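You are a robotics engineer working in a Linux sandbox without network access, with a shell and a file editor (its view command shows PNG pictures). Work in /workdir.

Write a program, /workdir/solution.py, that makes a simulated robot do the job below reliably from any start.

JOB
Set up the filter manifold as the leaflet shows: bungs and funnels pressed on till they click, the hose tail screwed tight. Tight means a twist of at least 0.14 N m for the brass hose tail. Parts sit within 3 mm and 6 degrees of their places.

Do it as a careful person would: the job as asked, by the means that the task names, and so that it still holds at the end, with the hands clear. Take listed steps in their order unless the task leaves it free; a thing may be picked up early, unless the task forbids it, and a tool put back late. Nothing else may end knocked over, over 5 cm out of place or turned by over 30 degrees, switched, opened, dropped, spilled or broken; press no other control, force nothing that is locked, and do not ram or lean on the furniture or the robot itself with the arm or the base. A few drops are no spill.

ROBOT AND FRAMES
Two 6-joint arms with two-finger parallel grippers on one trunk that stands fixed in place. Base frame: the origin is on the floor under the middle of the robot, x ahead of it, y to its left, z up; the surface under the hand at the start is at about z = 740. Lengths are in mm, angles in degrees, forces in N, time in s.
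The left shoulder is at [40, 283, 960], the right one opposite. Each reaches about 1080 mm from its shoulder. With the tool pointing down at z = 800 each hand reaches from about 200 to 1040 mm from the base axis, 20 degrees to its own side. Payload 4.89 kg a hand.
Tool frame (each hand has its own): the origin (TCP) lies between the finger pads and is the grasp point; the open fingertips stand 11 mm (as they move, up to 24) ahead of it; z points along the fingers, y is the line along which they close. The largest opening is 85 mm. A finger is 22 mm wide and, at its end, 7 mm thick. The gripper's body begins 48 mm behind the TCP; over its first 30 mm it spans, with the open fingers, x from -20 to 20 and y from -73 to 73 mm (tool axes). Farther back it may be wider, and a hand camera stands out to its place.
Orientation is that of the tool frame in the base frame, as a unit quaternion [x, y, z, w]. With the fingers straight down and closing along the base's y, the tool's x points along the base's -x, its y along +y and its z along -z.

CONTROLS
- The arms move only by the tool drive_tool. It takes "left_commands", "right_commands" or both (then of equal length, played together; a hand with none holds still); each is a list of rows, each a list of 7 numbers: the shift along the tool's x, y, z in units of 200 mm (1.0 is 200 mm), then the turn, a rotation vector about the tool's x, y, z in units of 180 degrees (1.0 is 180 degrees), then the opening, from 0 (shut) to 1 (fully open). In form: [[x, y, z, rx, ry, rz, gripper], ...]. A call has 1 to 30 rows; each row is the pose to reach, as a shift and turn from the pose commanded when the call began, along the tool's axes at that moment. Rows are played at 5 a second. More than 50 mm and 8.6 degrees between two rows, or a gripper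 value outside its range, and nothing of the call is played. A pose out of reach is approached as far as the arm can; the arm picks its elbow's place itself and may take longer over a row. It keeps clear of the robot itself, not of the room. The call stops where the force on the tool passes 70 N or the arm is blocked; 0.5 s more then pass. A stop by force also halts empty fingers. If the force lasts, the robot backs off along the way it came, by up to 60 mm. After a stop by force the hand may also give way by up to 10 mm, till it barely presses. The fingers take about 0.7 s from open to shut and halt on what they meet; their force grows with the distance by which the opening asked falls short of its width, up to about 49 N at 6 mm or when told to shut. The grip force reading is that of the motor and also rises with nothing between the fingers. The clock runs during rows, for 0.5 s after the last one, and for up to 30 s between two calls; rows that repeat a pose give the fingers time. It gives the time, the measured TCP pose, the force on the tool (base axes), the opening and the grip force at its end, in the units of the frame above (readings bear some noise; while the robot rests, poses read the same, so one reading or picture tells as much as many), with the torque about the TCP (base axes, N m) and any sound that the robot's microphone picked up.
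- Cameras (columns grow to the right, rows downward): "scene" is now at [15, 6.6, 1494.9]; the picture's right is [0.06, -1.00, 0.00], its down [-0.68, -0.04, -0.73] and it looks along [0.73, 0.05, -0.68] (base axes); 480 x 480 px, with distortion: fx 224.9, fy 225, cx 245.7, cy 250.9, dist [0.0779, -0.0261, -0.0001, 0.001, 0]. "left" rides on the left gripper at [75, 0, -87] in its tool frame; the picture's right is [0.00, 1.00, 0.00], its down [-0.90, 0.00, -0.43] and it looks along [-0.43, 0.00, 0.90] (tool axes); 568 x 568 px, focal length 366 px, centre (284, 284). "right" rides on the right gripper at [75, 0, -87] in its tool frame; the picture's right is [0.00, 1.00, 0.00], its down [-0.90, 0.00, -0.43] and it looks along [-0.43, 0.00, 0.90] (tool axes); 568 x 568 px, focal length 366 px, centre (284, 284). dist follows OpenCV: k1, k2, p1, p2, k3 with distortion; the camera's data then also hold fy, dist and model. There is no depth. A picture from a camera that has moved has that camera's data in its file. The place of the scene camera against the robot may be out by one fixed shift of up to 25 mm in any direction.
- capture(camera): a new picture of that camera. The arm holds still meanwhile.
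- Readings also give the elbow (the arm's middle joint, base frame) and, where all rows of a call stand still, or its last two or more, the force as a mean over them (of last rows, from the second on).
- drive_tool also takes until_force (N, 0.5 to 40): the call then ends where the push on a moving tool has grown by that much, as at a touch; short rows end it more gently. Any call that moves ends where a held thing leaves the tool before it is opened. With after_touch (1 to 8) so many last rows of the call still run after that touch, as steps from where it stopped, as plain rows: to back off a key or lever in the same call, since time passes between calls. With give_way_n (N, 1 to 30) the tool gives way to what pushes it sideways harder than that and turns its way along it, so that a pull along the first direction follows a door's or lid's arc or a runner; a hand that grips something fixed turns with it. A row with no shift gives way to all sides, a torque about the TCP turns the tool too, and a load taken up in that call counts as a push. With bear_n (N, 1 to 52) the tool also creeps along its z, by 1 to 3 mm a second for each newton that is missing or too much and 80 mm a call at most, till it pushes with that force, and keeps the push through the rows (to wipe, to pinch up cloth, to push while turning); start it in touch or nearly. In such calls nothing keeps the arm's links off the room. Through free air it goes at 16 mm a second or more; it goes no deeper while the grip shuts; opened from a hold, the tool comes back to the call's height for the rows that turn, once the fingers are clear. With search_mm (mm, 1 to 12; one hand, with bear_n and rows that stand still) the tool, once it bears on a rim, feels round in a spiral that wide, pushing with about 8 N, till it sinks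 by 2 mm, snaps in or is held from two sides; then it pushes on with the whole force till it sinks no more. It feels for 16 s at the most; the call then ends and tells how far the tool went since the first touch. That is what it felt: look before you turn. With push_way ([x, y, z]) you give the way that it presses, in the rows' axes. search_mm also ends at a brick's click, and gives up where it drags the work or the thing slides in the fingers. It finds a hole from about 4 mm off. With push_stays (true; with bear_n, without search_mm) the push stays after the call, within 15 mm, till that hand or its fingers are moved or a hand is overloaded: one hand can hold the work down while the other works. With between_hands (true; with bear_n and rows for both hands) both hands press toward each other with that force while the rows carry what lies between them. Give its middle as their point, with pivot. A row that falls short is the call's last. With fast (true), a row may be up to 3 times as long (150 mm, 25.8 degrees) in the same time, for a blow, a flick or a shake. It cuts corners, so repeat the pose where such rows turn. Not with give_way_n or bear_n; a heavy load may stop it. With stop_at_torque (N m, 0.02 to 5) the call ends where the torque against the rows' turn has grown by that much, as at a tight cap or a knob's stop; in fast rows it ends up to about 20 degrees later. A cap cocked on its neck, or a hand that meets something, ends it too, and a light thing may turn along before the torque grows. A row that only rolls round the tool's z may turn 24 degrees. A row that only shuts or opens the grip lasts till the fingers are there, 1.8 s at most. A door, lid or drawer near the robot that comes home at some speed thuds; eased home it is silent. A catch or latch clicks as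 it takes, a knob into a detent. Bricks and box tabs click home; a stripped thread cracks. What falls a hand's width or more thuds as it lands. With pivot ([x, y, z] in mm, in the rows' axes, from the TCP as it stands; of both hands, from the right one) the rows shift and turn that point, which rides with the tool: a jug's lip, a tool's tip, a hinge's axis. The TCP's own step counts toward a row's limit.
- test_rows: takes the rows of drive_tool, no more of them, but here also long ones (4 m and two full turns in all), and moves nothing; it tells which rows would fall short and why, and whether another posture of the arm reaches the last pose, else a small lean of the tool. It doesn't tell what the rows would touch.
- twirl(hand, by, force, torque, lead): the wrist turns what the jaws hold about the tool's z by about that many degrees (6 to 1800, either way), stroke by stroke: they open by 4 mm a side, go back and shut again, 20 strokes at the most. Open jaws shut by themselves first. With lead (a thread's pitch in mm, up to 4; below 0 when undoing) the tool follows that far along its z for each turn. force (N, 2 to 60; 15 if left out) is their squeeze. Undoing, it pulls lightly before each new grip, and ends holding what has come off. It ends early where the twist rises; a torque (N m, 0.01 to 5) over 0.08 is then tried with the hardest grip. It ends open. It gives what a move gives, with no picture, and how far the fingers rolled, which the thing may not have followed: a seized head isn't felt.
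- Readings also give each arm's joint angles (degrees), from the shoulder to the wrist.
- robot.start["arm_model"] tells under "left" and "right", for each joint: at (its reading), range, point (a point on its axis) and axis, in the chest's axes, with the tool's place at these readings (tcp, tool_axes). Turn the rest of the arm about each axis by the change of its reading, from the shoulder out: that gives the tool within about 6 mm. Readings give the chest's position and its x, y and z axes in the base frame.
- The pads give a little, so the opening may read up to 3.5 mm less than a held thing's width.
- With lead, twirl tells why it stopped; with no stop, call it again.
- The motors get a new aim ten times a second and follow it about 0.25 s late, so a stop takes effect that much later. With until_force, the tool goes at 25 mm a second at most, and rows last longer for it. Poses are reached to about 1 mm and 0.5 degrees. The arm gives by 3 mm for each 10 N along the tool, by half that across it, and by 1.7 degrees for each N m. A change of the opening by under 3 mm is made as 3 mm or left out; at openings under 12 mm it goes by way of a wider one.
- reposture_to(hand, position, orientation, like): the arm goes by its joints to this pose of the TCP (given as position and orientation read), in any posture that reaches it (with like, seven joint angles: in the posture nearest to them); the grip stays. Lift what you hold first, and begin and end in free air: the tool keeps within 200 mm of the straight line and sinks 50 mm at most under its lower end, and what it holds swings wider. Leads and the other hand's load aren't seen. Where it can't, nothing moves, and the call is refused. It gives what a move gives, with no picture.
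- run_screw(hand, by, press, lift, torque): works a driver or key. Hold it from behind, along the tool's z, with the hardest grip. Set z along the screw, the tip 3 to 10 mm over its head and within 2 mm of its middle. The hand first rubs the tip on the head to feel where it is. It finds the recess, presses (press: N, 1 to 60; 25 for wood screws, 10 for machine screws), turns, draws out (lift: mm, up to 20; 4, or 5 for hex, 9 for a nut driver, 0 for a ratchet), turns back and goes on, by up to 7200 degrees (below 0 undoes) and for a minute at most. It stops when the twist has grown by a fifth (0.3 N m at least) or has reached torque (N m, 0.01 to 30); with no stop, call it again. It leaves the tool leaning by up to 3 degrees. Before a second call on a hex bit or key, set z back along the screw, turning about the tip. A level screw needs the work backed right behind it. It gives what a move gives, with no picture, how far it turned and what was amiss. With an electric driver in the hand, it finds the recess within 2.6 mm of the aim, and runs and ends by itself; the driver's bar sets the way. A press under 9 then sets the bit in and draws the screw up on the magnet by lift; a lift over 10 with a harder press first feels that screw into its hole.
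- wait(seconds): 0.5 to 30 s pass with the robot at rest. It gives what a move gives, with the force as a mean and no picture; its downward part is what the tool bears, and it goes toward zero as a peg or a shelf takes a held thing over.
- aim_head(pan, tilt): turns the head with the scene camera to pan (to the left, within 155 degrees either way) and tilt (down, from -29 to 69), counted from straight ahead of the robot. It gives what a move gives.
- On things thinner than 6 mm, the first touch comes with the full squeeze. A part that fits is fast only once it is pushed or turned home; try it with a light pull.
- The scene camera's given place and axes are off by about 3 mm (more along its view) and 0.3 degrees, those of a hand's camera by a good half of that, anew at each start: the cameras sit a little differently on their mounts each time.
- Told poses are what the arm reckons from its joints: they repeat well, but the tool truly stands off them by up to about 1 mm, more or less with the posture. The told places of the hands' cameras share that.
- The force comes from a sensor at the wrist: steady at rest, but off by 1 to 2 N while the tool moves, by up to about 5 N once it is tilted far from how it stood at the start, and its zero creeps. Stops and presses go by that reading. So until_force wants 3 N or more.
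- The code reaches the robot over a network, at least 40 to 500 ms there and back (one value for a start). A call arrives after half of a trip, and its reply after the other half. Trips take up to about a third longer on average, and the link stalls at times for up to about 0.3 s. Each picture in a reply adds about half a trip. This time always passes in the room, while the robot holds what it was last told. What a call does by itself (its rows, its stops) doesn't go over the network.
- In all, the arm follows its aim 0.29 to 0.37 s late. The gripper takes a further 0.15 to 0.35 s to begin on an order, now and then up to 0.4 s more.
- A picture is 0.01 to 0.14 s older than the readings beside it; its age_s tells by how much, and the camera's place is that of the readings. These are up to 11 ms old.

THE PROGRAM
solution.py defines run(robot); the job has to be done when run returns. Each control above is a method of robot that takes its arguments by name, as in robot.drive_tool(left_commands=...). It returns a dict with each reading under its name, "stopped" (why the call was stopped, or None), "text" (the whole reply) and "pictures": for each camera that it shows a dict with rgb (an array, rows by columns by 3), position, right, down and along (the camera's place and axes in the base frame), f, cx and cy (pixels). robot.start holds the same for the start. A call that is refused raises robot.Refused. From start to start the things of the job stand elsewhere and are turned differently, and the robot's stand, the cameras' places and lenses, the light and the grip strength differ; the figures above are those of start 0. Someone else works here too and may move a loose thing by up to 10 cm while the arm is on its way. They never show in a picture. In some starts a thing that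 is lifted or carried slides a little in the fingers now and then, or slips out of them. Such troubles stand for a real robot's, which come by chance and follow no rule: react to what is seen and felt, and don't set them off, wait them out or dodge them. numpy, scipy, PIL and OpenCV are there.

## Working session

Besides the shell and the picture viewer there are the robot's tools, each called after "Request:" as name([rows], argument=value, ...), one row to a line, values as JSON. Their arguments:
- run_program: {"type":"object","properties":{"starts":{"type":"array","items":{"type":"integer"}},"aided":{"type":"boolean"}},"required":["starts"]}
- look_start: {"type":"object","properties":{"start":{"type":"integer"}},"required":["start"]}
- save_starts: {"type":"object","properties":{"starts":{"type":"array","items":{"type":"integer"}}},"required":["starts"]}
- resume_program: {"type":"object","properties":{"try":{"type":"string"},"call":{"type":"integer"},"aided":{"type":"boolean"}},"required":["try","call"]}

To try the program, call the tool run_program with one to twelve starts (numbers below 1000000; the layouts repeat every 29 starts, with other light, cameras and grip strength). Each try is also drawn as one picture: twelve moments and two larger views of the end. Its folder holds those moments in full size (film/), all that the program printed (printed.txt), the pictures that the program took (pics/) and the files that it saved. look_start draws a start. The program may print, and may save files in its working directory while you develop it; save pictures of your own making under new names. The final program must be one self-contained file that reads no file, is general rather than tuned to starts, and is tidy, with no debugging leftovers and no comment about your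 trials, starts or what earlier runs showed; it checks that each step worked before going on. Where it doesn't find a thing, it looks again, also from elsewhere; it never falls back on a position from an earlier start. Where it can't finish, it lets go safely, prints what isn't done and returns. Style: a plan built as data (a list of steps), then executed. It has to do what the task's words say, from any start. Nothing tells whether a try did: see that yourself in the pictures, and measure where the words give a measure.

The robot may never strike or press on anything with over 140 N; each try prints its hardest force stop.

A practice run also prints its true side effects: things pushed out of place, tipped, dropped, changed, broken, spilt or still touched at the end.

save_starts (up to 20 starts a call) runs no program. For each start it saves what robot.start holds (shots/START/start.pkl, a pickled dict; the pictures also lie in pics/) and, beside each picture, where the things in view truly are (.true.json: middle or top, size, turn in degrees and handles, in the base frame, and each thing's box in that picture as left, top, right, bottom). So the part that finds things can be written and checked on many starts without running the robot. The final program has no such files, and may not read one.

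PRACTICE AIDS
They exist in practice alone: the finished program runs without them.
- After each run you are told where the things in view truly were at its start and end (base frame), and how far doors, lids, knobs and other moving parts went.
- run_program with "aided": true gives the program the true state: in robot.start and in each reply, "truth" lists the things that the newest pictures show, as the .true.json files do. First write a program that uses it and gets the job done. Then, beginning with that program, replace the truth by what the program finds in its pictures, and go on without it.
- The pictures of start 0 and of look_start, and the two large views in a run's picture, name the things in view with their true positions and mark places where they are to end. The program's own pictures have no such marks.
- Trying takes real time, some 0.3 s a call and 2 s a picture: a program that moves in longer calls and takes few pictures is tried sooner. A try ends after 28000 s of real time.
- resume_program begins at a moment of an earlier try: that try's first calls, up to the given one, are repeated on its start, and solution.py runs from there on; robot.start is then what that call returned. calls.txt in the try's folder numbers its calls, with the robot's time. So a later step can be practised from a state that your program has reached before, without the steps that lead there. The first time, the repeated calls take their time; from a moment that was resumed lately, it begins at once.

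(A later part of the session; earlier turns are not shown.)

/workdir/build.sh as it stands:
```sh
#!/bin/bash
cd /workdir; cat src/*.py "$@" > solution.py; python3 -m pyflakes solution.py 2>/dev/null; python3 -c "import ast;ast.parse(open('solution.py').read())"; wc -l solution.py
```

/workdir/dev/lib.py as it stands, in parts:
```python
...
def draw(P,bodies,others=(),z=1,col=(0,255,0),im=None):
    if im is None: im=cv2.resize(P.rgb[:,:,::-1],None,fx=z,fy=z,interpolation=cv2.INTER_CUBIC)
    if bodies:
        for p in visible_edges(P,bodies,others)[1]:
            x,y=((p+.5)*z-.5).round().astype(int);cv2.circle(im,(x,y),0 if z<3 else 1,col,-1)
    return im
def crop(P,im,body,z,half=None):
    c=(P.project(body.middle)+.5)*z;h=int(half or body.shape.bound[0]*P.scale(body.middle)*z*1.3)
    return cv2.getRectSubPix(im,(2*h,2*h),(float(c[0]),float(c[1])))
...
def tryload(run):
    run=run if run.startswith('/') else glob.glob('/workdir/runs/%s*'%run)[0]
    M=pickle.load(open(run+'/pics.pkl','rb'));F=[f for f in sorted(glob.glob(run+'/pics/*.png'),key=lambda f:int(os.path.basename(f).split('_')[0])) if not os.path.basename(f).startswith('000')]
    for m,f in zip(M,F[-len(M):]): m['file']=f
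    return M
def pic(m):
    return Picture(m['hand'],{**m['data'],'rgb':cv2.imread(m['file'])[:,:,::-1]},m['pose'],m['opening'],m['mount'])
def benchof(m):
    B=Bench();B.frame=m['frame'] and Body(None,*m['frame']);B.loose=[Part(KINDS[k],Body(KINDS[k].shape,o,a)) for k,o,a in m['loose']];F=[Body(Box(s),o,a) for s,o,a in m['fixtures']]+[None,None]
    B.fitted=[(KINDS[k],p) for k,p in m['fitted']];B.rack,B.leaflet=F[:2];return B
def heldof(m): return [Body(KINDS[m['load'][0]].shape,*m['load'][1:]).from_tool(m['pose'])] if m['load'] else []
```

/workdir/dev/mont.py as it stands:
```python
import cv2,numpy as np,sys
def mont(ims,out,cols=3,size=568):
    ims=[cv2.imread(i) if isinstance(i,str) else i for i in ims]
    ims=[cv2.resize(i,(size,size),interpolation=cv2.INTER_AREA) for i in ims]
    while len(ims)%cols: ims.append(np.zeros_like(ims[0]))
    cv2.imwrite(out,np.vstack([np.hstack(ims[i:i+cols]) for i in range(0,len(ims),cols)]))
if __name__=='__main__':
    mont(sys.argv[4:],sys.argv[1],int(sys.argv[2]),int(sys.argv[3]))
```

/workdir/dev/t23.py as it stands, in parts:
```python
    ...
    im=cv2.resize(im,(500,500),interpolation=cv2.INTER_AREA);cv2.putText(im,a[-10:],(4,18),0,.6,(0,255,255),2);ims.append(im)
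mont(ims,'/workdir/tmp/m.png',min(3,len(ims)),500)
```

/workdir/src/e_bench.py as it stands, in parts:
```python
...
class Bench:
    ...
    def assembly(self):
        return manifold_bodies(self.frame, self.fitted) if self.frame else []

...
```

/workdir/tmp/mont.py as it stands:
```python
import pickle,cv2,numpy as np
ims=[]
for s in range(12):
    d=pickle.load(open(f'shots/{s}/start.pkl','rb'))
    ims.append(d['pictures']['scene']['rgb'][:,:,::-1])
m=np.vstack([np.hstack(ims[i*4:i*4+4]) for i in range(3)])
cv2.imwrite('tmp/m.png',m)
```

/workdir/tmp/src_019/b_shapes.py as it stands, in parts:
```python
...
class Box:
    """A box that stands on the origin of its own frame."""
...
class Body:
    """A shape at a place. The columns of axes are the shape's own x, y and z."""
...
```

```bash
cd /workdir/dev && python3 t11.py 2>&1 | cut -c1-170; cd .. && ./build.sh dev/trace.py
```

```text
_start29 man (array([1.3, 0.6, 0. ]), np.float64(0.0)) t=16.1 missing []
   support disc [934. 407. 776.] sc 0.76 det 0.82 err 4.2 0 
   hose tail [732. -89. 751.] sc 0.76 det 1.16 err 999.0 0 
_start30 man (array([ 0.6, -1.2,  0. ]), np.float64(0.1)) t=15.5 missing []
   hose tail [ 615. -198.  751.] sc 0.70 det 0.89 err 0.9 0 
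_start31 man (array([-3.2,  2.2,  0. ]), np.float64(0.2)) t=16.1 missing []
   filter base [699. 490. 765.] sc 0.81 det 0.88 err 3.2 0 
   hose tail [ 744. -257.  751.] sc 0.65 det 1.08 err 999.0 0 
_start32 man (array([-0.7, -0. ,  0. ]), np.float64(0.2)) t=16.0 missing []
   hose tail [930.   2. 751.] sc 0.71 det 0.97 err 999.0 0 
   lid [ 907. -188.  753.] sc 0.82 det 0.79 err 3.3 0 
_start33 man (array([-2.7, -0.6,  0. ]), np.float64(0.1)) t=13.3 missing []
   hose tail [599.  10. 751.] sc 0.70 det 1.36 err 999.0 0 
   lid [ 977. -204.  753.] sc 0.82 det 0.77 err 3.5 0 
_start34 man (array([ 0.5, -1.1,  0. ]), np.float64(0.1)) t=16.0 missing []
   hose tail [ 642. -208.  751.] sc 0.67 det 0.88 err 999.0 0 
_start36 man (array([-0.8, -1.7,  0. ]), np.float64(0.2)) t=14.6 missing []
_start39 man (array([-0.1,  0.1,  0. ]), np.float64(0.2)) t=19.3 missing []
   hose tail [758.  73. 751.] sc 0.71 det 1.30 err 999.0 0 
   filter base [599. 113. 765.] sc 0.69 det 0.95 err 0.8 0 
   lid [ 944. -270.  753.] sc 0.81 det 0.86 err 3.5 0 
_start41 man (array([-0.2,  1. ,  0. ]), np.float64(0.1)) t=14.3 missing []
   hose tail [616.  -6. 751.] sc 0.63 det 1.18 err 1.0 0 
   funnel [1002. -323.  767.] sc 0.83 det 0.82 err 3.3 3 
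_start42 man (array([0.8, 1.3, 0. ]), np.float64(0.2)) t=12.9 missing []
   hose tail [ 794. -122.  751.] sc 0.73 det 1.08 err 999.0 0 
_start44 man (array([0.9, 1.9, 0. ]), np.float64(0.2)) t=14.5 missing []
   hose tail [ 588. -123.  751.] sc 0.74 det 0.93 err 999.0 0 
_start47 man (array([ 0.3, -5.1,  0. ]), np.float64(0.3)) t=15.6 missing []
   hose tail [ 883. -136.  751.] sc 0.75 det 0.96 err 999.0 0 
_start49 man (array([ 0.4, -0.6,  0. ]), np.float64(0.1)) t=16.0 missing []
   hose tail [778.  -6. 751.] sc 0.67 det 0.98 err 999.0 0 
_start50 man (array([1.5, 1.4, 0. ]), np.float64(0.2)) t=15.1 missing []
   hose tail [532. -52. 751.] sc 0.72 det 0.95 err 999.0 0 
_start51 man (array([0.7, 2.3, 0. ]), np.float64(0.0)) t=15.5 missing []
   hose tail [545. 238. 751.] sc 0.70 det 1.05 err 999.0 0 
   bung [500. 406. 753.] sc 0.83 det 0.96 err 3.5 0 
   lid [ 848. -210.  753.] sc 0.86 det 1.00 err 3.4 0 
_start55 man (array([0.3, 0.4, 0. ]), np.float64(0.0)) t=16.5 missing []
   hose tail [591.  86. 751.] sc 0.68 det 1.14 err 999.0 0 
1868 solution.py
```

Request:
run_program(starts=[58,64,66,67,69,71,72,73,74,75,76,77], aided=true)

```text
start 58: the program ran to its end; ended at 834 s after 414 calls; force stops 0; side effects: none; picture: runs/020_start58/film.png
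truly, at the start (base frame, mm): steel manifold middle [876.0, 88.0, 779.0], turned -87.0 degrees; blue filter base middle [694.0, 397.0, 765.0], turned 48.0 degrees; white support disc middle [784.0, 413.0, 776.0], turned -91.0 degrees; funnel lid middle [772.0, -388.0, 753.0], turned -123.0 degrees; blue filter base middle [683.0, 487.0, 765.0], turned -50.0 degrees; white support disc middle [859.0, 412.0, 776.0], turned -91.0 degrees; funnel lid middle [779.0, -203.0, 753.0], turned -156.0 degrees; blue filter base middle [1072.0, 349.0, 765.0], turned -131.0 degrees; white support disc middle [934.0, 411.0, 776.0], turned -91.0 degrees; funnel lid middle [909.0, -350.0, 753.0], turned -20.0 degrees; red bung middle [714.0, 114.0, 753.0], turned 111.0 degrees; amber funnel middle [672.0, -205.0, 767.0], turned -115.0 degrees; red bung middle [735.0, 24.0, 753.0], turned -131.0 degrees; amber funnel middle [926.0, -216.0, 767.0], turned -89.0 degrees; red bung middle [660.0, -73.0, 753.0], turned -70.0 degrees; amber funnel middle [994.0, -307.0, 767.0], turned 87.0 degrees
truly, at the end (base frame, mm): steel manifold middle [876.0, 88.0, 779.0], turned -87.0 degrees; blue filter base middle [876.0, 106.0, 833.0], turned 31.0 degrees; funnel lid middle [881.0, 1.0, 924.0], turned -91.0 degrees; funnel lid middle [872.0, 211.0, 924.0], turned -124.0 degrees; blue filter base middle [880.0, 1.0, 833.0], turned -140.0 degrees; funnel lid middle [876.0, 106.0, 924.0], turned 12.0 degrees; red bung middle [871.0, 211.0, 819.0], turned 113.0 degrees; amber funnel middle [871.0, 211.0, 884.0], turned 172.0 degrees; amber funnel middle [876.0, 106.0, 884.0], turned -158.0 degrees; red bung middle [880.0, 1.0, 819.0], turned -67.0 degrees; amber funnel middle [880.0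, 1.0, 884.0], turned -169.0 degrees; brass hose tail middle [884.0, -79.0, 808.0], turned 123.0 degrees
The filter manifold is set up.
calls 414 pics 120 real 858 cpu 63

start 64: the program ran to its end; ended at 870 s after 454 calls; force stops 0; side effects: none; picture: runs/020_start64/film.png
truly, at the start (base frame, mm): steel manifold middle [750.0, 122.0, 779.0], turned -90.0 degrees; blue filter base middle [724.0, 524.0, 765.0], turned -69.0 degrees; white support disc middle [665.0, 445.0, 776.0], turned -90.0 degrees; funnel lid middle [621.0, -236.0, 753.0], turned -88.0 degrees; blue filter base middle [582.0, 255.0, 765.0], turned 167.0 degrees; white support disc middle [740.0, 445.0, 776.0], turned -90.0 degrees; funnel lid middle [731.0, -142.0, 753.0], turned -49.0 degrees; blue filter base middle [896.0, 256.0, 765.0], turned -27.0 degrees; white support disc middle [815.0, 445.0, 776.0], turned -90.0 degrees; funnel lid middle [910.0, -8.0, 753.0], turned 27.0 degrees; red bung middle [566.0, 378.0, 753.0], turned 66.0 degrees; amber funnel middle [613.0, -142.0, 767.0], turned -161.0 degrees; red bung middle [600.0, 39.0, 753.0], turned 91.0 degrees; amber funnel middle [826.0, -154.0, 774.0], turned -115.0 degrees; red bung middle [545.0, 59.0, 753.0], turned -177.0 degrees; amber funnel middle [784.0, -327.0, 767.0], turned 86.0 degrees
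truly, at the end (base frame, mm): steel manifold middle [750.0, 122.0, 779.0], turned -90.0 degrees; blue filter base middle [750.0, 245.0, 833.0], turned -125.0 degrees; funnel lid middle [751.0, 34.0, 924.0], turned -68.0 degrees; blue filter base middle [750.0, 140.0, 833.0], turned 159.0 degrees; funnel lid middle [750.0, 139.0, 924.0], turned -28.0 degrees; funnel lid middle [751.0, 245.0, 924.0], turned 78.0 degrees; red bung middle [750.0, 245.0, 819.0], turned 56.0 degrees; amber funnel middle [750.0, 245.0, 884.0], turned -174.0 degrees; amber funnel middle [750.0, 140.0, 884.0], turned -85.0 degrees; amber funnel middle [750.0, 34.0, 884.0], turned -150.0 degrees; brass hose tail middle [750.0, -45.0, 808.0], turned 180.0 degrees
The filter manifold is set up.
calls 454 pics 142 real 916 cpu 89 ['37:the hose tail is not between the fingers']

start 66: the program ran to its end; ended at 650 s after 335 calls; force stops 0; side effects: none; picture: runs/020_start66/film.png
truly, at the start (base frame, mm): steel manifold middle [750.0, 72.0, 779.0], turned -90.0 degrees; blue filter base middle [559.0, 287.0, 765.0], turned 124.0 degrees; white support disc middle [667.0, 393.0, 776.0], turned -89.0 degrees; funnel lid middle [844.0, -299.0, 753.0], turned 96.0 degrees; blue filter base middle [879.0, 141.0, 765.0], turned 35.0 degrees; white support disc middle [742.0, 394.0, 776.0], turned -89.0 degrees; funnel lid middle [626.0, -209.0, 753.0], turned -117.0 degrees; blue filter base middle [852.0, 520.0, 765.0], turned 163.0 degrees; white support disc middle [817.0, 394.0, 776.0], turned -89.0 degrees; funnel lid middle [894.0, -133.0, 753.0], turned -85.0 degrees; red bung middle [552.0, 367.0, 753.0], turned -148.0 degrees; amber funnel middle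 [589.0, -302.0, 767.0], turned -80.0 degrees; red bung middle [606.0, 30.0, 753.0], turned 54.0 degrees; amber funnel middle [617.0, -96.0, 767.0], turned -64.0 degrees; red bung middle [567.0, 124.0, 753.0], turned 147.0 degrees; amber funnel middle [763.0, -170.0, 767.0], turned 127.0 degrees
truly, at the end (base frame, mm): steel manifold middle [750.0, 72.0, 779.0], turned -90.0 degrees; blue filter base middle [750.0, 90.0, 833.0], turned 104.0 degrees; white support disc middle [750.0, 90.0, 858.0], turned -121.0 degrees; funnel lid middle [844.0, -299.0, 753.0], turned 96.0 degrees; blue filter base middle [751.0, -15.0, 833.0], turned 25.0 degrees; white support disc middle [755.0, 261.0, 760.0], turned -34.0 degrees; funnel lid middle [626.0, -209.0, 753.0], turned -117.0 degrees; blue filter base middle [750.0, 195.0, 833.0], turned 133.0 degrees; white support disc middle [751.0, 195.0, 858.0], turned -111.0 degrees; funnel lid middle [894.0, -133.0, 753.0], turned -85.0 degrees; red bung middle [750.0, 195.0, 819.0], turned 153.0 degrees; amber funnel middle [589.0, -302.0, 767.0], turned -80.0 degrees; red bung middle [750.0, -15.0, 819.0], turned 55.0 degrees; amber funnel middle [617.0, -96.0, 767.0], turned -64.0 degrees; red bung middle [750.0, 90.0, 819.0], turned 144.0 degrees; amber funnel middle [763.0, -170.0, 767.0], turned 127.0 degrees
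Stopped: no support disc is to be seen. Not done: support disc 3, funnel 1, funnel 2, funnel 3, lid 1, lid 2, lid 3, the last look, clearing the hands.
calls 335 pics 120 real 653 cpu 79 ['185:the part has left the fingers']

start 67: the program ran to its end; ended at 833 s after 420 calls; force stops 0; side effects: none; picture: runs/020_start67/film.png
truly, at the start (base frame, mm): steel manifold middle [744.0, 70.0, 779.0], turned -92.0 degrees; blue filter base middle [870.0, 146.0, 765.0], turned 29.0 degrees; white support disc middle [657.0, 405.0, 776.0], turned -87.0 degrees; funnel lid middle [560.0, -71.0, 753.0], turned -15.0 degrees; blue filter base middle [915.0, 444.0, 765.0], turned 14.0 degrees; white support disc middle [732.0, 408.0, 776.0], turned -87.0 degrees; funnel lid middle [759.0, -190.0, 753.0], turned -6.0 degrees; blue filter base middle [555.0, 200.0, 765.0], turned -154.0 degrees; white support disc middle [807.0, 412.0, 776.0], turned -87.0 degrees; funnel lid middle [855.0, -277.0, 753.0], turned 59.0 degrees; red bung middle [580.0, 309.0, 753.0], turned -175.0 degrees; amber funnel middle [619.0, -198.0, 767.0], turned -28.0 degrees; red bung middle [609.0, 122.0, 753.0], turned -138.0 degrees; amber funnel middle [872.0, 48.0, 767.0], turned 169.0 degrees; red bung middle [638.0, -31.0, 753.0], turned 109.0 degrees; amber funnel middle [878.0, -104.0, 767.0], turned -102.0 degrees
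truly, at the end (base frame, mm): steel manifold middle [744.0, 70.0, 779.0], turned -92.0 degrees; blue filter base middle [741.0, -17.0, 833.0], turned 12.0 degrees; funnel lid middle [749.0, 192.0, 924.0], turned -1.0 degrees; blue filter base middle [749.0, 193.0, 833.0], turned -8.0 degrees; funnel lid middle [745.0, 88.0, 924.0], turned 22.0 degrees; blue filter base middle [745.0, 88.0, 833.0], turned -157.0 degrees; funnel lid middle [740.0, -17.0, 924.0], turned 77.0 degrees; red bung middle [749.0, 193.0, 819.0], turned 179.0 degrees; amber funnel middle [741.0, -17.0, 884.0], turned -52.0 degrees; red bung middle [745.0, 88.0, 819.0], turned -130.0 degrees; amber funnel middle [749.0, 193.0, 884.0], turned -134.0 degrees; red bung middle [741.0, -17.0, 819.0], turned 115.0 degrees; amber funnel middle [745.0, 88.0, 884.0], turned -172.0 degrees; brass hose tail middle [738.0, -97.0, 808.0], turned 118.0 degrees
The filter manifold is set up.
calls 420 pics 137 real 866 cpu 88 ['55:the part has left the fingers']

start 69: the program ran to its end; ended at 757 s after 397 calls; force stops 0; side effects: none; picture: runs/020_start69/film.png
truly, at the start (base frame, mm): steel manifold middle [700.0, 122.0, 779.0], turned -90.0 degrees; blue filter base middle [511.0, 391.0, 765.0], turned -93.0 degrees; white support disc middle [601.0, 445.0, 776.0], turned -89.0 degrees; funnel lid middle [636.0, -293.0, 753.0], turned 166.0 degrees; blue filter base middle [534.0, 236.0, 765.0], turned -29.0 degrees; white support disc middle [676.0, 446.0, 776.0], turned -89.0 degrees; funnel lid middle [685.0, -150.0, 753.0], turned -97.0 degrees; blue filter base middle [666.0, 537.0, 765.0], turned 162.0 degrees; white support disc middle [751.0, 447.0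, 776.0], turned -89.0 degrees; funnel lid middle [838.0, 61.0, 753.0], turned -73.0 degrees; red bung middle [529.0, 152.0, 753.0], turned -158.0 degrees; amber funnel middle [840.0, -113.0, 767.0], turned 40.0 degrees; red bung middle [500.0, 542.0, 753.0], turned 22.0 degrees; amber funnel middle [595.0, -184.0, 767.0], turned -10.0 degrees; red bung middle [589.0, 29.0, 753.0], turned 81.0 degrees; amber funnel middle [783.0, -259.0, 767.0], turned 27.0 degrees
truly, at the end (base frame, mm): steel manifold middle [700.0, 122.0, 779.0], turned -90.0 degrees; blue filter base middle [700.0, 140.0, 833.0], turned -114.0 degrees; funnel lid middle [700.0, 34.0, 924.0], turned -164.0 degrees; blue filter base middle [700.0, 34.0, 833.0], turned -38.0 degrees; funnel lid middle [700.0, 140.0, 924.0], turned -76.0 degrees; blue filter base middle [700.0, 245.0, 833.0], turned 141.0 degrees; funnel lid middle [700.0, 245.0, 924.0], turned -52.0 degrees; amber funnel middle [700.0, 245.0, 884.0], turned -21.0 degrees; red bung middle [700.0, 245.0, 819.0], turned -12.0 degrees; amber funnel middle [700.0, 140.0, 884.0], turned -30.0 degrees; red bung middle [700.0, 35.0, 819.0], turned 83.0 degrees; amber funnel middle [700.0, 34.0, 884.0], turned -20.0 degrees; brass hose tail middle [700.0, -45.0, 808.0], turned 60.0 degrees
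The filter manifold is set up.
calls 397 pics 121 real 807 cpu 66

start 71: the program ran to its end; ended at 1354 s after 691 calls; force stops 0; side effects: none; picture: runs/020_start71/film.png
truly, at the start (base frame, mm): steel manifold middle [850.0, 172.0, 779.0], turned -90.0 degrees; blue filter base middle [648.0, 253.0, 765.0], turned 86.0 degrees; white support disc middle [775.0, 491.0, 776.0], turned -88.0 degrees; funnel lid middle [828.0, -254.0, 753.0], turned 162.0 degrees; blue filter base middle [928.0, 578.0, 765.0], turned 157.0 degrees; white support disc middle [850.0, 493.0, 776.0], turned -88.0 degrees; funnel lid middle [955.0, 22.0, 753.0], turned -93.0 degrees; blue filter base middle [697.0, 604.0, 765.0], turned 50.0 degrees; white support disc middle [925.0, 495.0, 776.0], turned -88.0 degrees; funnel lid middle [662.0, -271.0, 753.0], turned -180.0 degrees; red bung middle [719.0, 177.0, 753.0], turned 55.0 degrees; amber funnel middle [706.0, -111.0, 767.0], turned -140.0 degrees; red bung middle [735.0, 320.0, 753.0], turned -86.0 degrees; amber funnel middle [713.0, 46.0, 767.0], turned 155.0 degrees; red bung middle [950.0, 195.0, 753.0], turned 99.0 degrees; amber funnel middle [913.0, -90.0, 767.0], turned -152.0 degrees
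truly, at the end (base frame, mm): steel manifold middle [850.0, 172.0, 779.0], turned -90.0 degrees; blue filter base middle [850.0, 85.0, 833.0], turned 75.0 degrees; funnel lid middle [828.0, -254.0, 753.0], turned 162.0 degrees; blue filter base middle [850.0, 190.0, 833.0], turned 110.0 degrees; funnel lid middle [955.0, 22.0, 753.0], turned -93.0 degrees; blue filter base middle [850.0, 295.0, 833.0], turned 20.0 degrees; funnel lid middle [662.0, -271.0, 753.0], turned -180.0 degrees; red bung middle [850.0, 85.0, 819.0], turned 56.0 degrees; amber funnel middle [850.0, 85.0, 884.0], turned 161.0 degrees; red bung middle [850.0, 295.0, 819.0], turned -86.0 degrees; amber funnel middle [850.0, 295.0, 884.0], turned -159.0 degrees; red bung middle [850.0, 190.0, 819.0], turned 97.0 degrees; amber funnel middle [850.0, 190.0, 884.0], turned -139.0 degrees; brass hose tail middle [850.0, 5.0, 808.0], turned 60.0 degrees
Stopped: the lid is not between the fingers. Not done: lid 1, lid 2, lid 3, the last look, clearing the hands.
calls 691 pics 249 real 1211 cpu 118 ['278:the funnel does not sit in the fingers as it sho', '280:the right arm was held up on its way', '372:the lid is not between the fingers', '407:the lid is not between the fingers', '442:the lid is not between the fingers', '477:the lid is not between the fingers', '512:the lid is not between the fingers', '547:the lid is not between the fingers', '582:the lid is not between the fingers', '617:the lid is not between the fingers', '652:the lid is not between the fingers', '687:the lid is not between the fingers']

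start 72: the program ran to its end; ended at 1003 s after 465 calls; force stops 0; side effects: none; picture: runs/020_start72/film.png
truly, at the start (base frame, mm): steel manifold middle [871.0, 28.0, 779.0], turned -92.0 degrees; blue filter base middle [670.0, 303.0, 765.0], turned 54.0 degrees; white support disc middle [770.0, 341.0, 776.0], turned -93.0 degrees; funnel lid middle [818.0, -363.0, 753.0], turned -135.0 degrees; blue filter base middle [665.0, 201.0, 765.0], turned -18.0 degrees; white support disc middle [845.0, 338.0, 776.0], turned -93.0 degrees; funnel lid middle [986.0, -62.0, 753.0], turned -81.0 degrees; blue filter base middle [1077.0, 418.0, 765.0], turned 128.0 degrees; white support disc middle [920.0, 335.0, 776.0], turned -93.0 degrees; funnel lid middle [982.0, -370.0, 753.0], turned -59.0 degrees; red bung middle [761.0, 61.0, 753.0], turned -1.0 degrees; amber funnel middle [704.0, -218.0, 767.0], turned 43.0 degrees; red bung middle [671.0, 82.0, 753.0], turned -149.0 degrees; amber funnel middle [723.0, -342.0, 767.0], turned -68.0 degrees; red bung middle [699.0, -66.0, 753.0], turned -170.0 degrees; amber funnel middle [874.0, -252.0, 767.0], turned -62.0 degrees
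truly, at the end (base frame, mm): steel manifold middle [871.0, 28.0, 779.0], turned -92.0 degrees; blue filter base middle [871.0, 46.0, 833.0], turned 32.0 degrees; funnel lid middle [872.0, 46.0, 924.0], turned -97.0 degrees; blue filter base middle [868.0, -59.0, 833.0], turned -38.0 degrees; funnel lid middle [875.0, 151.0, 924.0], turned -114.0 degrees; funnel lid middle [868.0, -59.0, 924.0], turned -35.0 degrees; amber funnel middle [874.0, 151.0, 884.0], turned 157.0 degrees; amber funnel middle [868.0, -59.0, 884.0], turned 48.0 degrees; amber funnel middle [871.0, 46.0, 884.0], turned -42.0 degrees; brass hose tail middle [865.0, -139.0, 808.0], turned 118.0 degrees
The filter manifold is set up.
calls 465 pics 148 real 972 cpu 80 ['68:the fingers closed on 40 mm, not on the bung', '357:the funnel does not sit in the fingers as it sho']

start 73: the program ran to its end; ended at 942 s after 413 calls; force stops 0; side effects: none; picture: runs/020_start73/film.png
truly, at the start (base frame, mm): steel manifold middle [743.0, 68.0, 779.0], turned 99.0 degrees; blue filter base middle [517.0, 350.0, 765.0], turned 43.0 degrees; white support disc middle [615.0, 445.0, 776.0], turned -90.0 degrees; funnel lid middle [679.0, -193.0, 753.0], turned -73.0 degrees; blue filter base middle [541.0, 499.0, 765.0], turned 96.0 degrees; white support disc middle [690.0, 445.0, 776.0], turned -90.0 degrees; funnel lid middle [886.0, -249.0, 753.0], turned 24.0 degrees; blue filter base middle [853.0, 470.0, 765.0], turned 112.0 degrees; white support disc middle [765.0, 445.0, 776.0], turned -90.0 degrees; funnel lid middle [613.0, -312.0, 753.0], turned 147.0 degrees; red bung middle [612.0, 202.0, 753.0], turned 162.0 degrees; amber funnel middle [533.0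, 70.0, 767.0], turned 78.0 degrees; red bung middle [531.0, 234.0, 753.0], turned -30.0 degrees; amber funnel middle [780.0, -194.0, 767.0], turned -47.0 degrees; red bung middle [516.0, 154.0, 753.0], turned 146.0 degrees; amber funnel middle [527.0, -69.0, 767.0], turned 94.0 degrees
truly, at the end (base frame, mm): steel manifold middle [743.0, 68.0, 779.0], turned 99.0 degrees; blue filter base middle [761.0, -53.0, 833.0], turned 12.0 degrees; funnel lid middle [730.0, 155.0, 924.0], turned -53.0 degrees; blue filter base middle [730.0, 154.0, 833.0], turned 65.0 degrees; funnel lid middle [745.0, 52.0, 924.0], turned 53.0 degrees; blue filter base middle [745.0, 51.0, 833.0], turned 80.0 degrees; funnel lid middle [762.0, -53.0, 924.0], turned 166.0 degrees; amber funnel middle [745.0, 51.0, 884.0], turned 160.0 degrees; red bung middle [730.0, 155.0, 819.0], turned -13.0 degrees; amber funnel middle [730.0, 154.0, 884.0], turned 8.0 degrees; red bung middle [762.0, -53.0, 819.0], turned 174.0 degrees; amber funnel middle [761.0, -53.0, 884.0], turned 159.0 degrees; brass hose tail middle [718.0, 234.0, 808.0], turned 69.0 degrees
The filter manifold is set up.
calls 413 pics 136 real 911 cpu 78 ['116:the bung is not between the fingers']

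start 74: the program ran to its end; ended at 886 s after 471 calls; force stops 0; side effects: none; picture: runs/020_start74/film.png
truly, at the start (base frame, mm): steel manifold middle [785.0, 87.0, 779.0], turned -95.0 degrees; blue filter base middle [621.0, 194.0, 765.0], turned -95.0 degrees; white support disc middle [715.0, 395.0, 776.0], turned -90.0 degrees; funnel lid middle [623.0, -313.0, 753.0], turned 121.0 degrees; blue filter base middle [773.0, 470.0, 765.0], turned -58.0 degrees; white support disc middle [790.0, 395.0, 776.0], turned -90.0 degrees; funnel lid middle [880.0, -323.0, 753.0], turned 179.0 degrees; blue filter base middle [882.0, 514.0, 765.0], turned -87.0 degrees; white support disc middle [865.0, 395.0, 776.0], turned -90.0 degrees; funnel lid middle [972.0, -277.0, 753.0], turned 87.0 degrees; red bung middle [647.0, 27.0, 753.0], turned 31.0 degrees; amber funnel middle [727.0, -162.0, 767.0], turned -178.0 degrees; red bung middle [628.0, 378.0, 753.0], turned 18.0 degrees; amber funnel middle [818.0, -151.0, 767.0], turned -177.0 degrees; red bung middle [621.0, -116.0, 753.0], turned 28.0 degrees; amber funnel middle [912.0, -91.0, 767.0], turned -79.0 degrees
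truly, at the end (base frame, mm): steel manifold middle [785.0, 87.0, 779.0], turned -95.0 degrees; blue filter base middle [777.0, -1.0, 833.0], turned -110.0 degrees; funnel lid middle [777.0, -1.0, 924.0], turned 146.0 degrees; blue filter base middle [786.0, 104.0, 833.0], turned -133.0 degrees; funnel lid middle [787.0, 104.0, 924.0], turned -145.0 degrees; blue filter base middle [795.0, 209.0, 833.0], turned -112.0 degrees; funnel lid middle [796.0, 209.0, 924.0], turned 132.0 degrees; amber funnel middle [777.0, -1.0, 884.0], turned 177.0 degrees; red bung middle [795.0, 209.0, 819.0], turned 3.0 degrees; amber funnel middle [786.0, 104.0, 884.0], turned -166.0 degrees; amber funnel middle [795.0, 209.0, 884.0], turned 75.0 degrees; brass hose tail middle [770.0, -80.0, 808.0], turned 115.0 degrees
The filter manifold is set up.
calls 471 pics 160 real 906 cpu 92 ['286:the part has left the fingers', '366:the funnel is not where it was']

start 75: the program ran to its end; ended at 760 s after 412 calls; force stops 0; side effects: none; picture: runs/020_start75/film.png
truly, at the start (base frame, mm): steel manifold middle [750.0, 81.0, 779.0], turned -95.0 degrees; blue filter base middle [939.0, 462.0, 765.0], turned -115.0 degrees; white support disc middle [665.0, 395.0, 776.0], turned -90.0 degrees; funnel lid middle [622.0, -283.0, 753.0], turned 82.0 degrees; blue filter base middle [574.0, 45.0, 765.0], turned 25.0 degrees; white support disc middle [740.0, 395.0, 776.0], turned -90.0 degrees; funnel lid middle [568.0, -44.0, 753.0], turned -22.0 degrees; blue filter base middle [567.0, 462.0, 765.0], turned -157.0 degrees; white support disc middle [815.0, 395.0, 776.0], turned -90.0 degrees; funnel lid middle [891.0, -49.0, 753.0], turned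 179.0 degrees; red bung middle [900.0, 142.0, 753.0], turned -176.0 degrees; amber funnel middle [561.0, -184.0, 767.0], turned -104.0 degrees; red bung middle [559.0, 169.0, 753.0], turned -17.0 degrees; amber funnel middle [659.0, -181.0, 767.0], turned -70.0 degrees; red bung middle [748.0, -182.0, 753.0], turned 5.0 degrees; amber funnel middle [908.0, -326.0, 767.0], turned 84.0 degrees
truly, at the end (base frame, mm): steel manifold middle [750.0, 81.0, 779.0], turned -95.0 degrees; blue filter base middle [760.0, 202.0, 833.0], turned -129.0 degrees; funnel lid middle [742.0, -7.0, 924.0], turned 107.0 degrees; blue filter base middle [742.0, -7.0, 833.0], turned 20.0 degrees; funnel lid middle [751.0, 99.0, 924.0], turned -7.0 degrees; blue filter base middle [751.0, 98.0, 833.0], turned 169.0 degrees; funnel lid middle [760.0, 203.0, 924.0], turned -156.0 degrees; red bung middle [760.0, 203.0, 819.0], turned -170.0 degrees; amber funnel middle [751.0, 98.0, 884.0], turned -34.0 degrees; amber funnel middle [760.0, 202.0, 884.0], turned -18.0 degrees; amber funnel middle [742.0, -7.0, 884.0], turned -155.0 degrees; brass hose tail middle [736.0, -86.0, 808.0], turned 175.0 degrees
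The filter manifold is set up.
calls 412 pics 138 real 796 cpu 79 ['275:the funnel does not sit in the fingers as it sho']

start 76: the program ran to its end; ended at 900 s after 452 calls; force stops 0; side effects: none; picture: runs/020_start76/film.png
truly, at the start (base frame, mm): steel manifold middle [808.0, 137.0, 779.0], turned -106.0 degrees; blue filter base middle [556.0, 449.0, 765.0], turned 153.0 degrees; white support disc middle [665.0, 495.0, 776.0], turned -90.0 degrees; funnel lid middle [731.0, -147.0, 753.0], turned -49.0 degrees; blue filter base middle [556.0, 177.0, 765.0], turned -122.0 degrees; white support disc middle [740.0, 495.0, 776.0], turned -90.0 degrees; funnel lid middle [639.0, -24.0, 753.0], turned -107.0 degrees; blue filter base middle [963.0, 485.0, 765.0], turned 95.0 degrees; white support disc middle [815.0, 495.0, 776.0], turned -90.0 degrees; funnel lid middle [637.0, -226.0, 753.0], turned -80.0 degrees; red bung middle [583.0, 282.0, 753.0], turned -155.0 degrees; amber funnel middle [621.0, 94.0, 767.0], turned 175.0 degrees; red bung middle [651.0, 270.0, 753.0], turned -150.0 degrees; amber funnel middle [573.0, -139.0, 767.0], turned -174.0 degrees; red bung middle [635.0, 203.0, 753.0], turned -46.0 degrees; amber funnel middle [880.0, -239.0, 767.0], turned -174.0 degrees
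truly, at the end (base frame, mm): steel manifold middle [808.0, 137.0, 779.0], turned -106.0 degrees; blue filter base middle [813.0, 154.0, 833.0], turned 127.0 degrees; funnel lid middle [813.0, 154.0, 924.0], turned -25.0 degrees; blue filter base middle [784.0, 53.0, 833.0], turned 175.0 degrees; funnel lid middle [841.0, 255.0, 924.0], turned -83.0 degrees; funnel lid middle [784.0, 53.0, 924.0], turned -56.0 degrees; red bung middle [812.0, 154.0, 819.0], turned -161.0 degrees; amber funnel middle [840.0, 255.0, 884.0], turned -166.0 degrees; amber funnel middle [813.0, 154.0, 884.0], turned -166.0 degrees; red bung middle [784.0, 53.0, 819.0], turned -52.0 degrees; amber funnel middle [784.0, 53.0, 884.0], turned 153.0 degrees; brass hose tail middle [762.0, -24.0, 808.0], turned 165.0 degrees
The filter manifold is set up.
calls 452 pics 142 real 920 cpu 79 ['182:the filter base is not where it was']

start 77: the program ran to its end; ended at 929 s after 464 calls; force stops 0; side effects: none; picture: runs/020_start77/film.png
truly, at the start (base frame, mm): steel manifold middle [674.0, 171.0, 779.0], turned -100.0 degrees; blue filter base middle [810.0, 333.0, 765.0], turned 82.0 degrees; white support disc middle [615.0, 495.0, 776.0], turned -90.0 degrees; funnel lid middle [662.0, -76.0, 753.0], turned 26.0 degrees; blue filter base middle [818.0, 208.0, 765.0], turned -25.0 degrees; white support disc middle [690.0, 495.0, 776.0], turned -90.0 degrees; funnel lid middle [657.0, -264.0, 753.0], turned 77.0 degrees; blue filter base middle [776.0, 597.0, 765.0], turned -105.0 degrees; white support disc middle [765.0, 495.0, 776.0], turned -90.0 degrees; funnel lid middle [553.0, -166.0, 753.0], turned 172.0 degrees; red bung middle [534.0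, 346.0, 753.0], turned 125.0 degrees; amber funnel middle [505.0, -43.0, 767.0], turned -142.0 degrees; red bung middle [850.0, 464.0, 753.0], turned -101.0 degrees; amber funnel middle [822.0, -20.0, 767.0], turned 176.0 degrees; red bung middle [833.0, 98.0, 753.0], turned 113.0 degrees; amber funnel middle [528.0, 62.0, 767.0], turned -164.0 degrees
truly, at the end (base frame, mm): steel manifold middle [674.0, 171.0, 779.0], turned -100.0 degrees; funnel lid middle [694.0, 292.0, 924.0], turned 57.0 degrees; blue filter base middle [659.0, 85.0, 833.0], turned -33.0 degrees; funnel lid middle [659.0, 85.0, 924.0], turned 108.0 degrees; funnel lid middle [676.0, 189.0, 924.0], turned -157.0 degrees; amber funnel middle [676.0, 189.0, 884.0], turned 180.0 degrees; amber funnel middle [659.0, 85.0, 884.0], turned 163.0 degrees; red bung middle [659.0, 85.0, 819.0], turned 117.0 degrees; amber funnel middle [694.0, 292.0, 884.0], turned -132.0 degrees; brass hose tail middle [646.0, 6.0, 808.0], turned 51.0 degrees
The filter manifold is set up.
calls 464 pics 161 real 955 cpu 108 ['106:the part has left the fingers', '281:the funnel is not where it was']
```

```bash
cd /workdir && f(){ echo "## $1"; awk -v a=$2 -v b=$3 '$1>=a && $1<=b' runs/020_start$1/log.txt | cut -c1-200; }; f 66 182 188; f 71 274 283; f 71 369 372; f 72 64 68; f 72 353 362; f 75 271 280; grep -h -B2 'has left the fingers' runs/020_start{67,74,77}/log.txt | cut -c1-200
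```

```text
## 66
 182  393.9    l set_opening<pick<carry 3  [741.2 392.9 797.9  10.1  -0.1  -0.1] F [-0.7, 1.2, -1.5] o 40.9 g 55.6  
 183  393.9    l PICTURE 56 pick<carry
 183  393.9       note sup 0.53 n 118 ch [ 0.3 -1.2 -0.2  0.  -0.  -0. ] at [-0.8 -1.2 18.6] ERR [ 0.2 -1.2 -0.7] tilt 0.0 true 1
 184  395.1    l move<pick<carry 2  [741.  393.1 842.4  10.1  -0.2  -0.1] F [-0.3, 0.6, -2.8] o 40.9 g 56.1  
 185  398.2    l move<travel<insert 15  [749.7 201.3 939.5  -9.3   0.    0.2] F [-1.5, 0.7, -0.9] o 0.0 g 23.7 the held thing left the tool; the comman 
 185  398.2 !!!!! Trouble the part has left the fingers
 185  398.2 +++ recover
 186  400.1    l set_opening<withdraw<free_hand 3  [749.8 201.2 939.3  -9.3   0.    0.2] F [-1.3, 0.7, -1.2] o 22.1 g 0.0  
 187  401.2    l withdraw<free_hand<recover 2  [ 749.3  201.4 1009.7   -9.3    0.     0.2] F [-0.9, 0.9, -1.7] o 22.1 g 0.1  
 188  403.1    l move<travel<view 3  [ 805.9  201.3 1016.5   -0.3  -14.9    0. ] F [-2.1, 1.0, -1.1] o 84.8 g 0.1  
## 71
 274  599.8    r set_opening<pick<carry 3  [917.8 -87.7 773.3  28.   10.5   5.9] F [0.0, -0.1, 0.1] o 54.5 g 58.0  
 275  599.8    r PICTURE 81 pick<carry
 275  599.8       note sup 0.62 n 618 ch [-0.2  0.2  0.5 -0.   0.1 -0.3] at [-0.1  0.2  5.9] ERR [0.6 0.4 0.4] tilt 88.4 true 88
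 276  602.7    r move<pick<carry 2  [917.4 -87.5 818.   28.   10.1   5.8] F [-0.2, 0.1, -0.8] o 54.8 g 58.1  
 277  607.0    r move<travel<stage 17  [678.7  44.4 817.7  44.8   8.4   8.2] F [0.0, -0.3, 0.1] o 54.8 g 58.4  
 278  607.0    r PICTURE 82 stage<carry
 278  607.0       load sup 0.18 n 0 ch [-1.1 -1.2 -8.4  0.   0.  45.3] False ERR [-6.8 -4.7 25.9] tilt 88.7 true 27
 278  607.0 !!!!! Trouble the funnel does not sit in the fingers as it should
 278  607.0 +++ recover
 279  611.1    r move<travel<free_hand 11  [679.8  42.2 818.3  30.2   8.6   5.1] F [0.2, -0.4, -0.1] o 54.8 g 58.3  
 279  611.1       lower to [679.3  42.2 773.8  30.    8.7   5. ]
 280  612.5    r move<lower<set_down 3  [679.9  42.3 814.   29.8   9.1   5. ] F [-1.6, -1.6, 15.0] o 54.8 g 59.0  
 280  612.5 !!!!! Trouble the right arm was held up on its way
 280  612.5 +++ recover
 281  613.8    r move<travel<free_hand 1  [679.9  42.3 814.1  30.2   8.6   5.1] F [1.7, -0.4, 5.5] o 54.8 g 58.8  
 281  613.8       lower to [679.3  42.2 773.8  30.    8.7   5. ]
 282  615.3    r move<lower<set_down 3  [679.8  42.6 813.8  29.7   9.    5.1] F [-0.7, -1.4, 19.6] o 54.8 g 58.5  
 283  616.5    r feel<lower<set_down 10 {'until_force': 4} [679.6  42.6 813.5  29.7   8.8   5.2] F [0.2, 0.0, 1.3] o 54.8 g 58.8 the force on the tool changed by as much 
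 283  616.5       lowered: off [ 0.3  0.4 39.7 -0.3  0.2  0.2]
## 71
 369  768.9    l move<travel<approach 11  [937.2  48.  843.2 -59.7   9.8 -16.9] F [-0.4, -0.4, 0.2] o 37.7 g 0.0  
 370  768.9    l PICTURE 112 approach<carry
 370  768.9       confirm lid [955.2  22.4 753. ] True sup 0.63 n 0 ch [ 0.  -0.   0.2  0.   0.   0. ] ERR [0.2 0.4 0. ] tilt 0.0 true 0
 371  773.3    l feel<approach<carry 15 {'until_force': 8} [951.4  29.3 777.4 -60.1   9.8 -17.4] F [-0.5, -0.9, 0.3] o 37.7 g 0.0  
 372  773.3    l PICTURE 113 pick<carry
 372  773.3       confirm lid [955.2  22.4 753. ] False sup 0.00 n 0 ch [0. 0. 0. 0. 0. 0.] ERR [0.2 0.4 0. ] tilt 0.0 true 0
 372  773.3 !!!!! Trouble the lid is not between the fingers
 372  773.3 +++ recover
## 72
  64  221.8    l move<travel<approach 15  [671.6  84.  845.7 -20.   -0.2   0.3] F [0.3, -0.8, 0.2] o 58.4 g 0.1  
  65  221.8    l PICTURE 24 approach<carry
  65  221.8       confirm bung [671.5  81.2 753. ] True sup 0.67 n 0 ch [0.  0.  0.1 0.  0.  0. ] ERR [ 0.5 -0.8  0. ] tilt 0.0 true 0
  66  227.3    l feel<approach<carry 15 {'until_force': 8} [671.9  80.6 775.4 -20.   -0.2   0.3] F [0.4, -0.1, 0.8] o 58.4 g 0.0  
  67  227.3    l PICTURE 25 pick<carry
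  67  227.3       confirm bung [671.7  80.9 753. ] True sup 0.70 n 0 ch [ 0.2 -0.2  0.1  0.   0.   0. ] ERR [ 0.7 -1.1  0. ] tilt 0.0 true 0
  68  230.5    l set_opening<pick<carry 3  [671.7  80.9 774.6 -20.   -0.   -0.2] F [0.8, 0.0, 0.1] o 39.6 g 1.5 the held thing left the tool; the comman 
  68  230.5 !!!!! Trouble the fingers closed on 40 mm, not on the bung
  68  230.5 +++ recover
## 72
 353  784.2    l PICTURE 107 pick<carry
 353  784.2       note sup 0.67 n 337 ch [-0.6  0.2  0.4  0.1  0.  -0. ] at [ 0.7 -0.4  5.4] ERR [-1.5 -0.1  0.3] tilt 88.2 true 88
 354  786.1    l move<pick<carry 2  [ 719.1 -333.5  815.7  -68.    16.2  -40. ] F [0.9, -0.1, -1.9] o 54.5 g 49.5  
 355  791.5    l move<travel<stage 22  [703.3 143.  889.1  49.8 -28.9 -34.6] F [1.1, 0.9, -0.6] o 54.5 g 49.4  
 356  792.8    l move<travel<stage 2  [703.3 143.1 828.2  49.7 -29.  -34.5] F [1.3, 1.4, -0.3] o 54.5 g 49.5  
 357  792.8    l PICTURE 108 stage<carry
 357  792.8       load sup 0.28 n 0 ch [ 0.2 -0.2 -3.5  0.   0.   3.5] False ERR [ 1.   0.3 -0.1] tilt 2.4 true 0
 357  792.8 !!!!! Trouble the funnel does not sit in the fingers as it should
 357  792.8 +++ recover
 358  797.4    l move<travel<free_hand 12  [701.4 143.8 828.6  60.2 -22.6 -39.1] F [1.9, 1.2, -0.2] o 54.5 g 48.9  
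 358  797.4       lower to [701.6 144.1 784.3  60.  -22.5 -39. ]
 359  798.9    l move<lower<set_down 3  [701.4 143.9 816.3  60.1 -22.5 -39. ] F [1.1, 1.1, -0.8] o 54.5 g 49.7  
 360  801.6    l feel<lower<set_down 9 {'until_force': 4} [702.3 144.6 783.4  60.1 -22.5 -39. ] F [1.4, 1.4, 1.6] o 54.5 g 49.7 the force on the tool changed by as much 
 360  801.6       lowered: off [ 0.7  0.5 -0.9  0.1 -0.  -0. ]
 361  803.7    l set_opening<withdraw<set_down 3  [702.3 144.6 783.4  60.2 -22.6 -39.1] F [1.6, 0.9, 0.0] o 76.8 g 0.0  
 362  805.0    l withdraw<set_down<free_hand 2  [726.5 187.4 833.5  60.2 -22.5 -39.1] F [1.4, 0.7, -0.2] o 76.8 g 0.0  
## 75
 271  524.6    l PICTURE 88 pick<carry
 271  524.6       note sup 0.63 n 359 ch [-0.5  0.2  0.8  0.3 -0.1  0.1] at [-0.  -0.7  5. ] ERR [-0.2 -0.3  0.6] tilt 88.0 true 88
 272  525.8    l move<pick<carry 2  [ 563.2 -176.   815.7 -100.2  -17.1  -35.2] F [1.4, 4.0, 0.3] o 53.6 g 55.3  
 273  530.9    l move<travel<stage 22  [580.2 341.5 889.2  10.  -49.4  -8.6] F [4.2, 2.6, -0.1] o 53.6 g 55.4  
 274  532.0    l move<travel<stage 2  [579.4 341.  828.2  10.  -49.2  -8.7] F [4.3, 3.0, -0.1] o 53.6 g 55.5  
 275  532.0    l PICTURE 89 stage<carry
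 275  532.0       load sup 0.25 n 0 ch [-0.5 -0.2 -3.3  0.   0.   3.6] False ERR [ 0.8 -0.5 -0. ] tilt 1.4 true 0
 275  532.0 !!!!! Trouble the funnel does not sit in the fingers as it should
 275  532.0 +++ recover
 276  536.1    l move<travel<free_hand 12  [578.9 340.6 828.1  -0.1 -50.1  -0.1] F [4.5, 2.8, -0.3] o 53.6 g 55.1  
 276  536.1       lower to [578.8 340.8 783.8   0.  -50.   -0. ]
 277  537.4    l move<lower<set_down 3  [579.1 340.6 815.5  -0.1 -50.1  -0.1] F [4.7, 2.9, 0.2] o 53.6 g 55.0  
 278  539.8    l feel<lower<set_down 9 {'until_force': 4} [579.  340.4 782.5  -0.1 -50.1  -0.1] F [4.5, 2.5, 1.6] o 53.6 g 55.0 the force on the tool changed by as much 
 278  539.8       lowered: off [ 0.2 -0.4 -1.3 -0.1 -0.1 -0.1]
 279  541.5    l set_opening<withdraw<set_down 3  [579.  340.4 782.5  -0.1 -50.2  -0.1] F [4.8, 2.8, 0.8] o 76.0 g 0.0  
 280  542.6    l withdraw<set_down<free_hand 2  [631.8 341.1 827.   -0.1 -50.1  -0.1] F [5.2, 2.5, -0.5] o 76.0 g 0.1  
  54  118.5    l move<pick<carry 2  [574.5  39.9 811.6 -51.8   0.1   0.1] F [-0.4, -0.3, -0.4] o 22.5 g 57.1  
  55  120.0    l move<travel<insert 12  [587.1  29.9 849.9 -52.3  -0.3  -0. ] F [0.3, 0.3, 1.1] o 0.0 g 45.1 the held thing left the tool; the comman 
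  55  120.0 !!!!! Trouble the part has left the fingers
--
 285  571.4    r move<pick<carry 2  [667.4 122.5 816.  135.3  30.9 -30.6] F [0.1, 0.7, -1.1] o 53.7 g 53.5  
 286  573.0    r move<travel<stage 22  [666.9 122.3 890.3 135.3  31.  -30.4] F [-0.1, 0.5, -0.1] o 0.0 g 31.6 the held thing left the tool; the comman 
 286  573.0 !!!!! Trouble the part has left the fingers
--
 105  281.2       note sup 0.49 n 236 ch [-0.  -1.5 -0.4  0.1  0.4  0. ] at [-0.8 -1.5 16.6] ERR [ 0.3 -2.1 -0.4] tilt 0.4 true 0
 106  282.9    l move<pick<carry 2  [831.8  96.4 820.6 -10.    0.6  -0. ] F [0.4, -0.4, -0.7] o 32.5 g 0.1 the held thing left the tool; the comman 
 106  282.9 !!!!! Trouble the part has left the fingers
```

```bash
cd /workdir/dev && cat > t25.py <<'E'
from lib import *
# full pictures with overlays: RUN:idx[:x,y,z] (crop round a place)
ims=[]
for a in sys.argv[1:]:
    r,i,*c=a.split(':');m=tryload(r)[int(i)];P=pic(m);B=benchof(m);H=heldof(m)
    z=3 if c else 1
    im=draw(P,H+B.assembly()+[p.body for p in B.loose],z=z)
    if c: im=crop(P,im,Body(Box((60,60,.1)),np.array(eval(c[0]),float)),z)
    im=cv2.resize(im,(500,500),interpolation=cv2.INTER_AREA);cv2.putText(im,r[-7:]+':'+i,(4,18),0,.6,(0,255,255),2);ims.append(im)
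mont(ims,'/workdir/tmp/m.png',min(3,len(ims)),500)
E
python3 t25.py 020_start66:57 020_start66:58 020_start71:82 020_start71:113 020_start72:108 020_start75:89; python3 - <<'E'
from lib import *
M=tryload('020_start66');print([t for t in M[58]['truth'] if 'disc' in t['name']])
E
```

```text
[{'name': 'white support disc', 'centre': [667.0, 393.0, 776.0], 'size': [42.0, 42.0, 11.0], 'yaw': -89.0, 'tilt': 0, 'foot_top_z': [771.0, 782.0]}, {'name': 'white support disc', 'centre': [755.0, 261.0, 760.0], 'size': [42.0, 42.0, 11.0], 'yaw': -34.0, 'tilt': 76, 'foot_top_z': [730.0, 790.0]}, {'name': 'white support disc', 'centre': [817.0, 394.0, 776.0], 'size': [42.0, 42.0, 11.0], 'yaw': -89.0, 'tilt': 0, 'foot_top_z': [771.0, 782.0]}]
```

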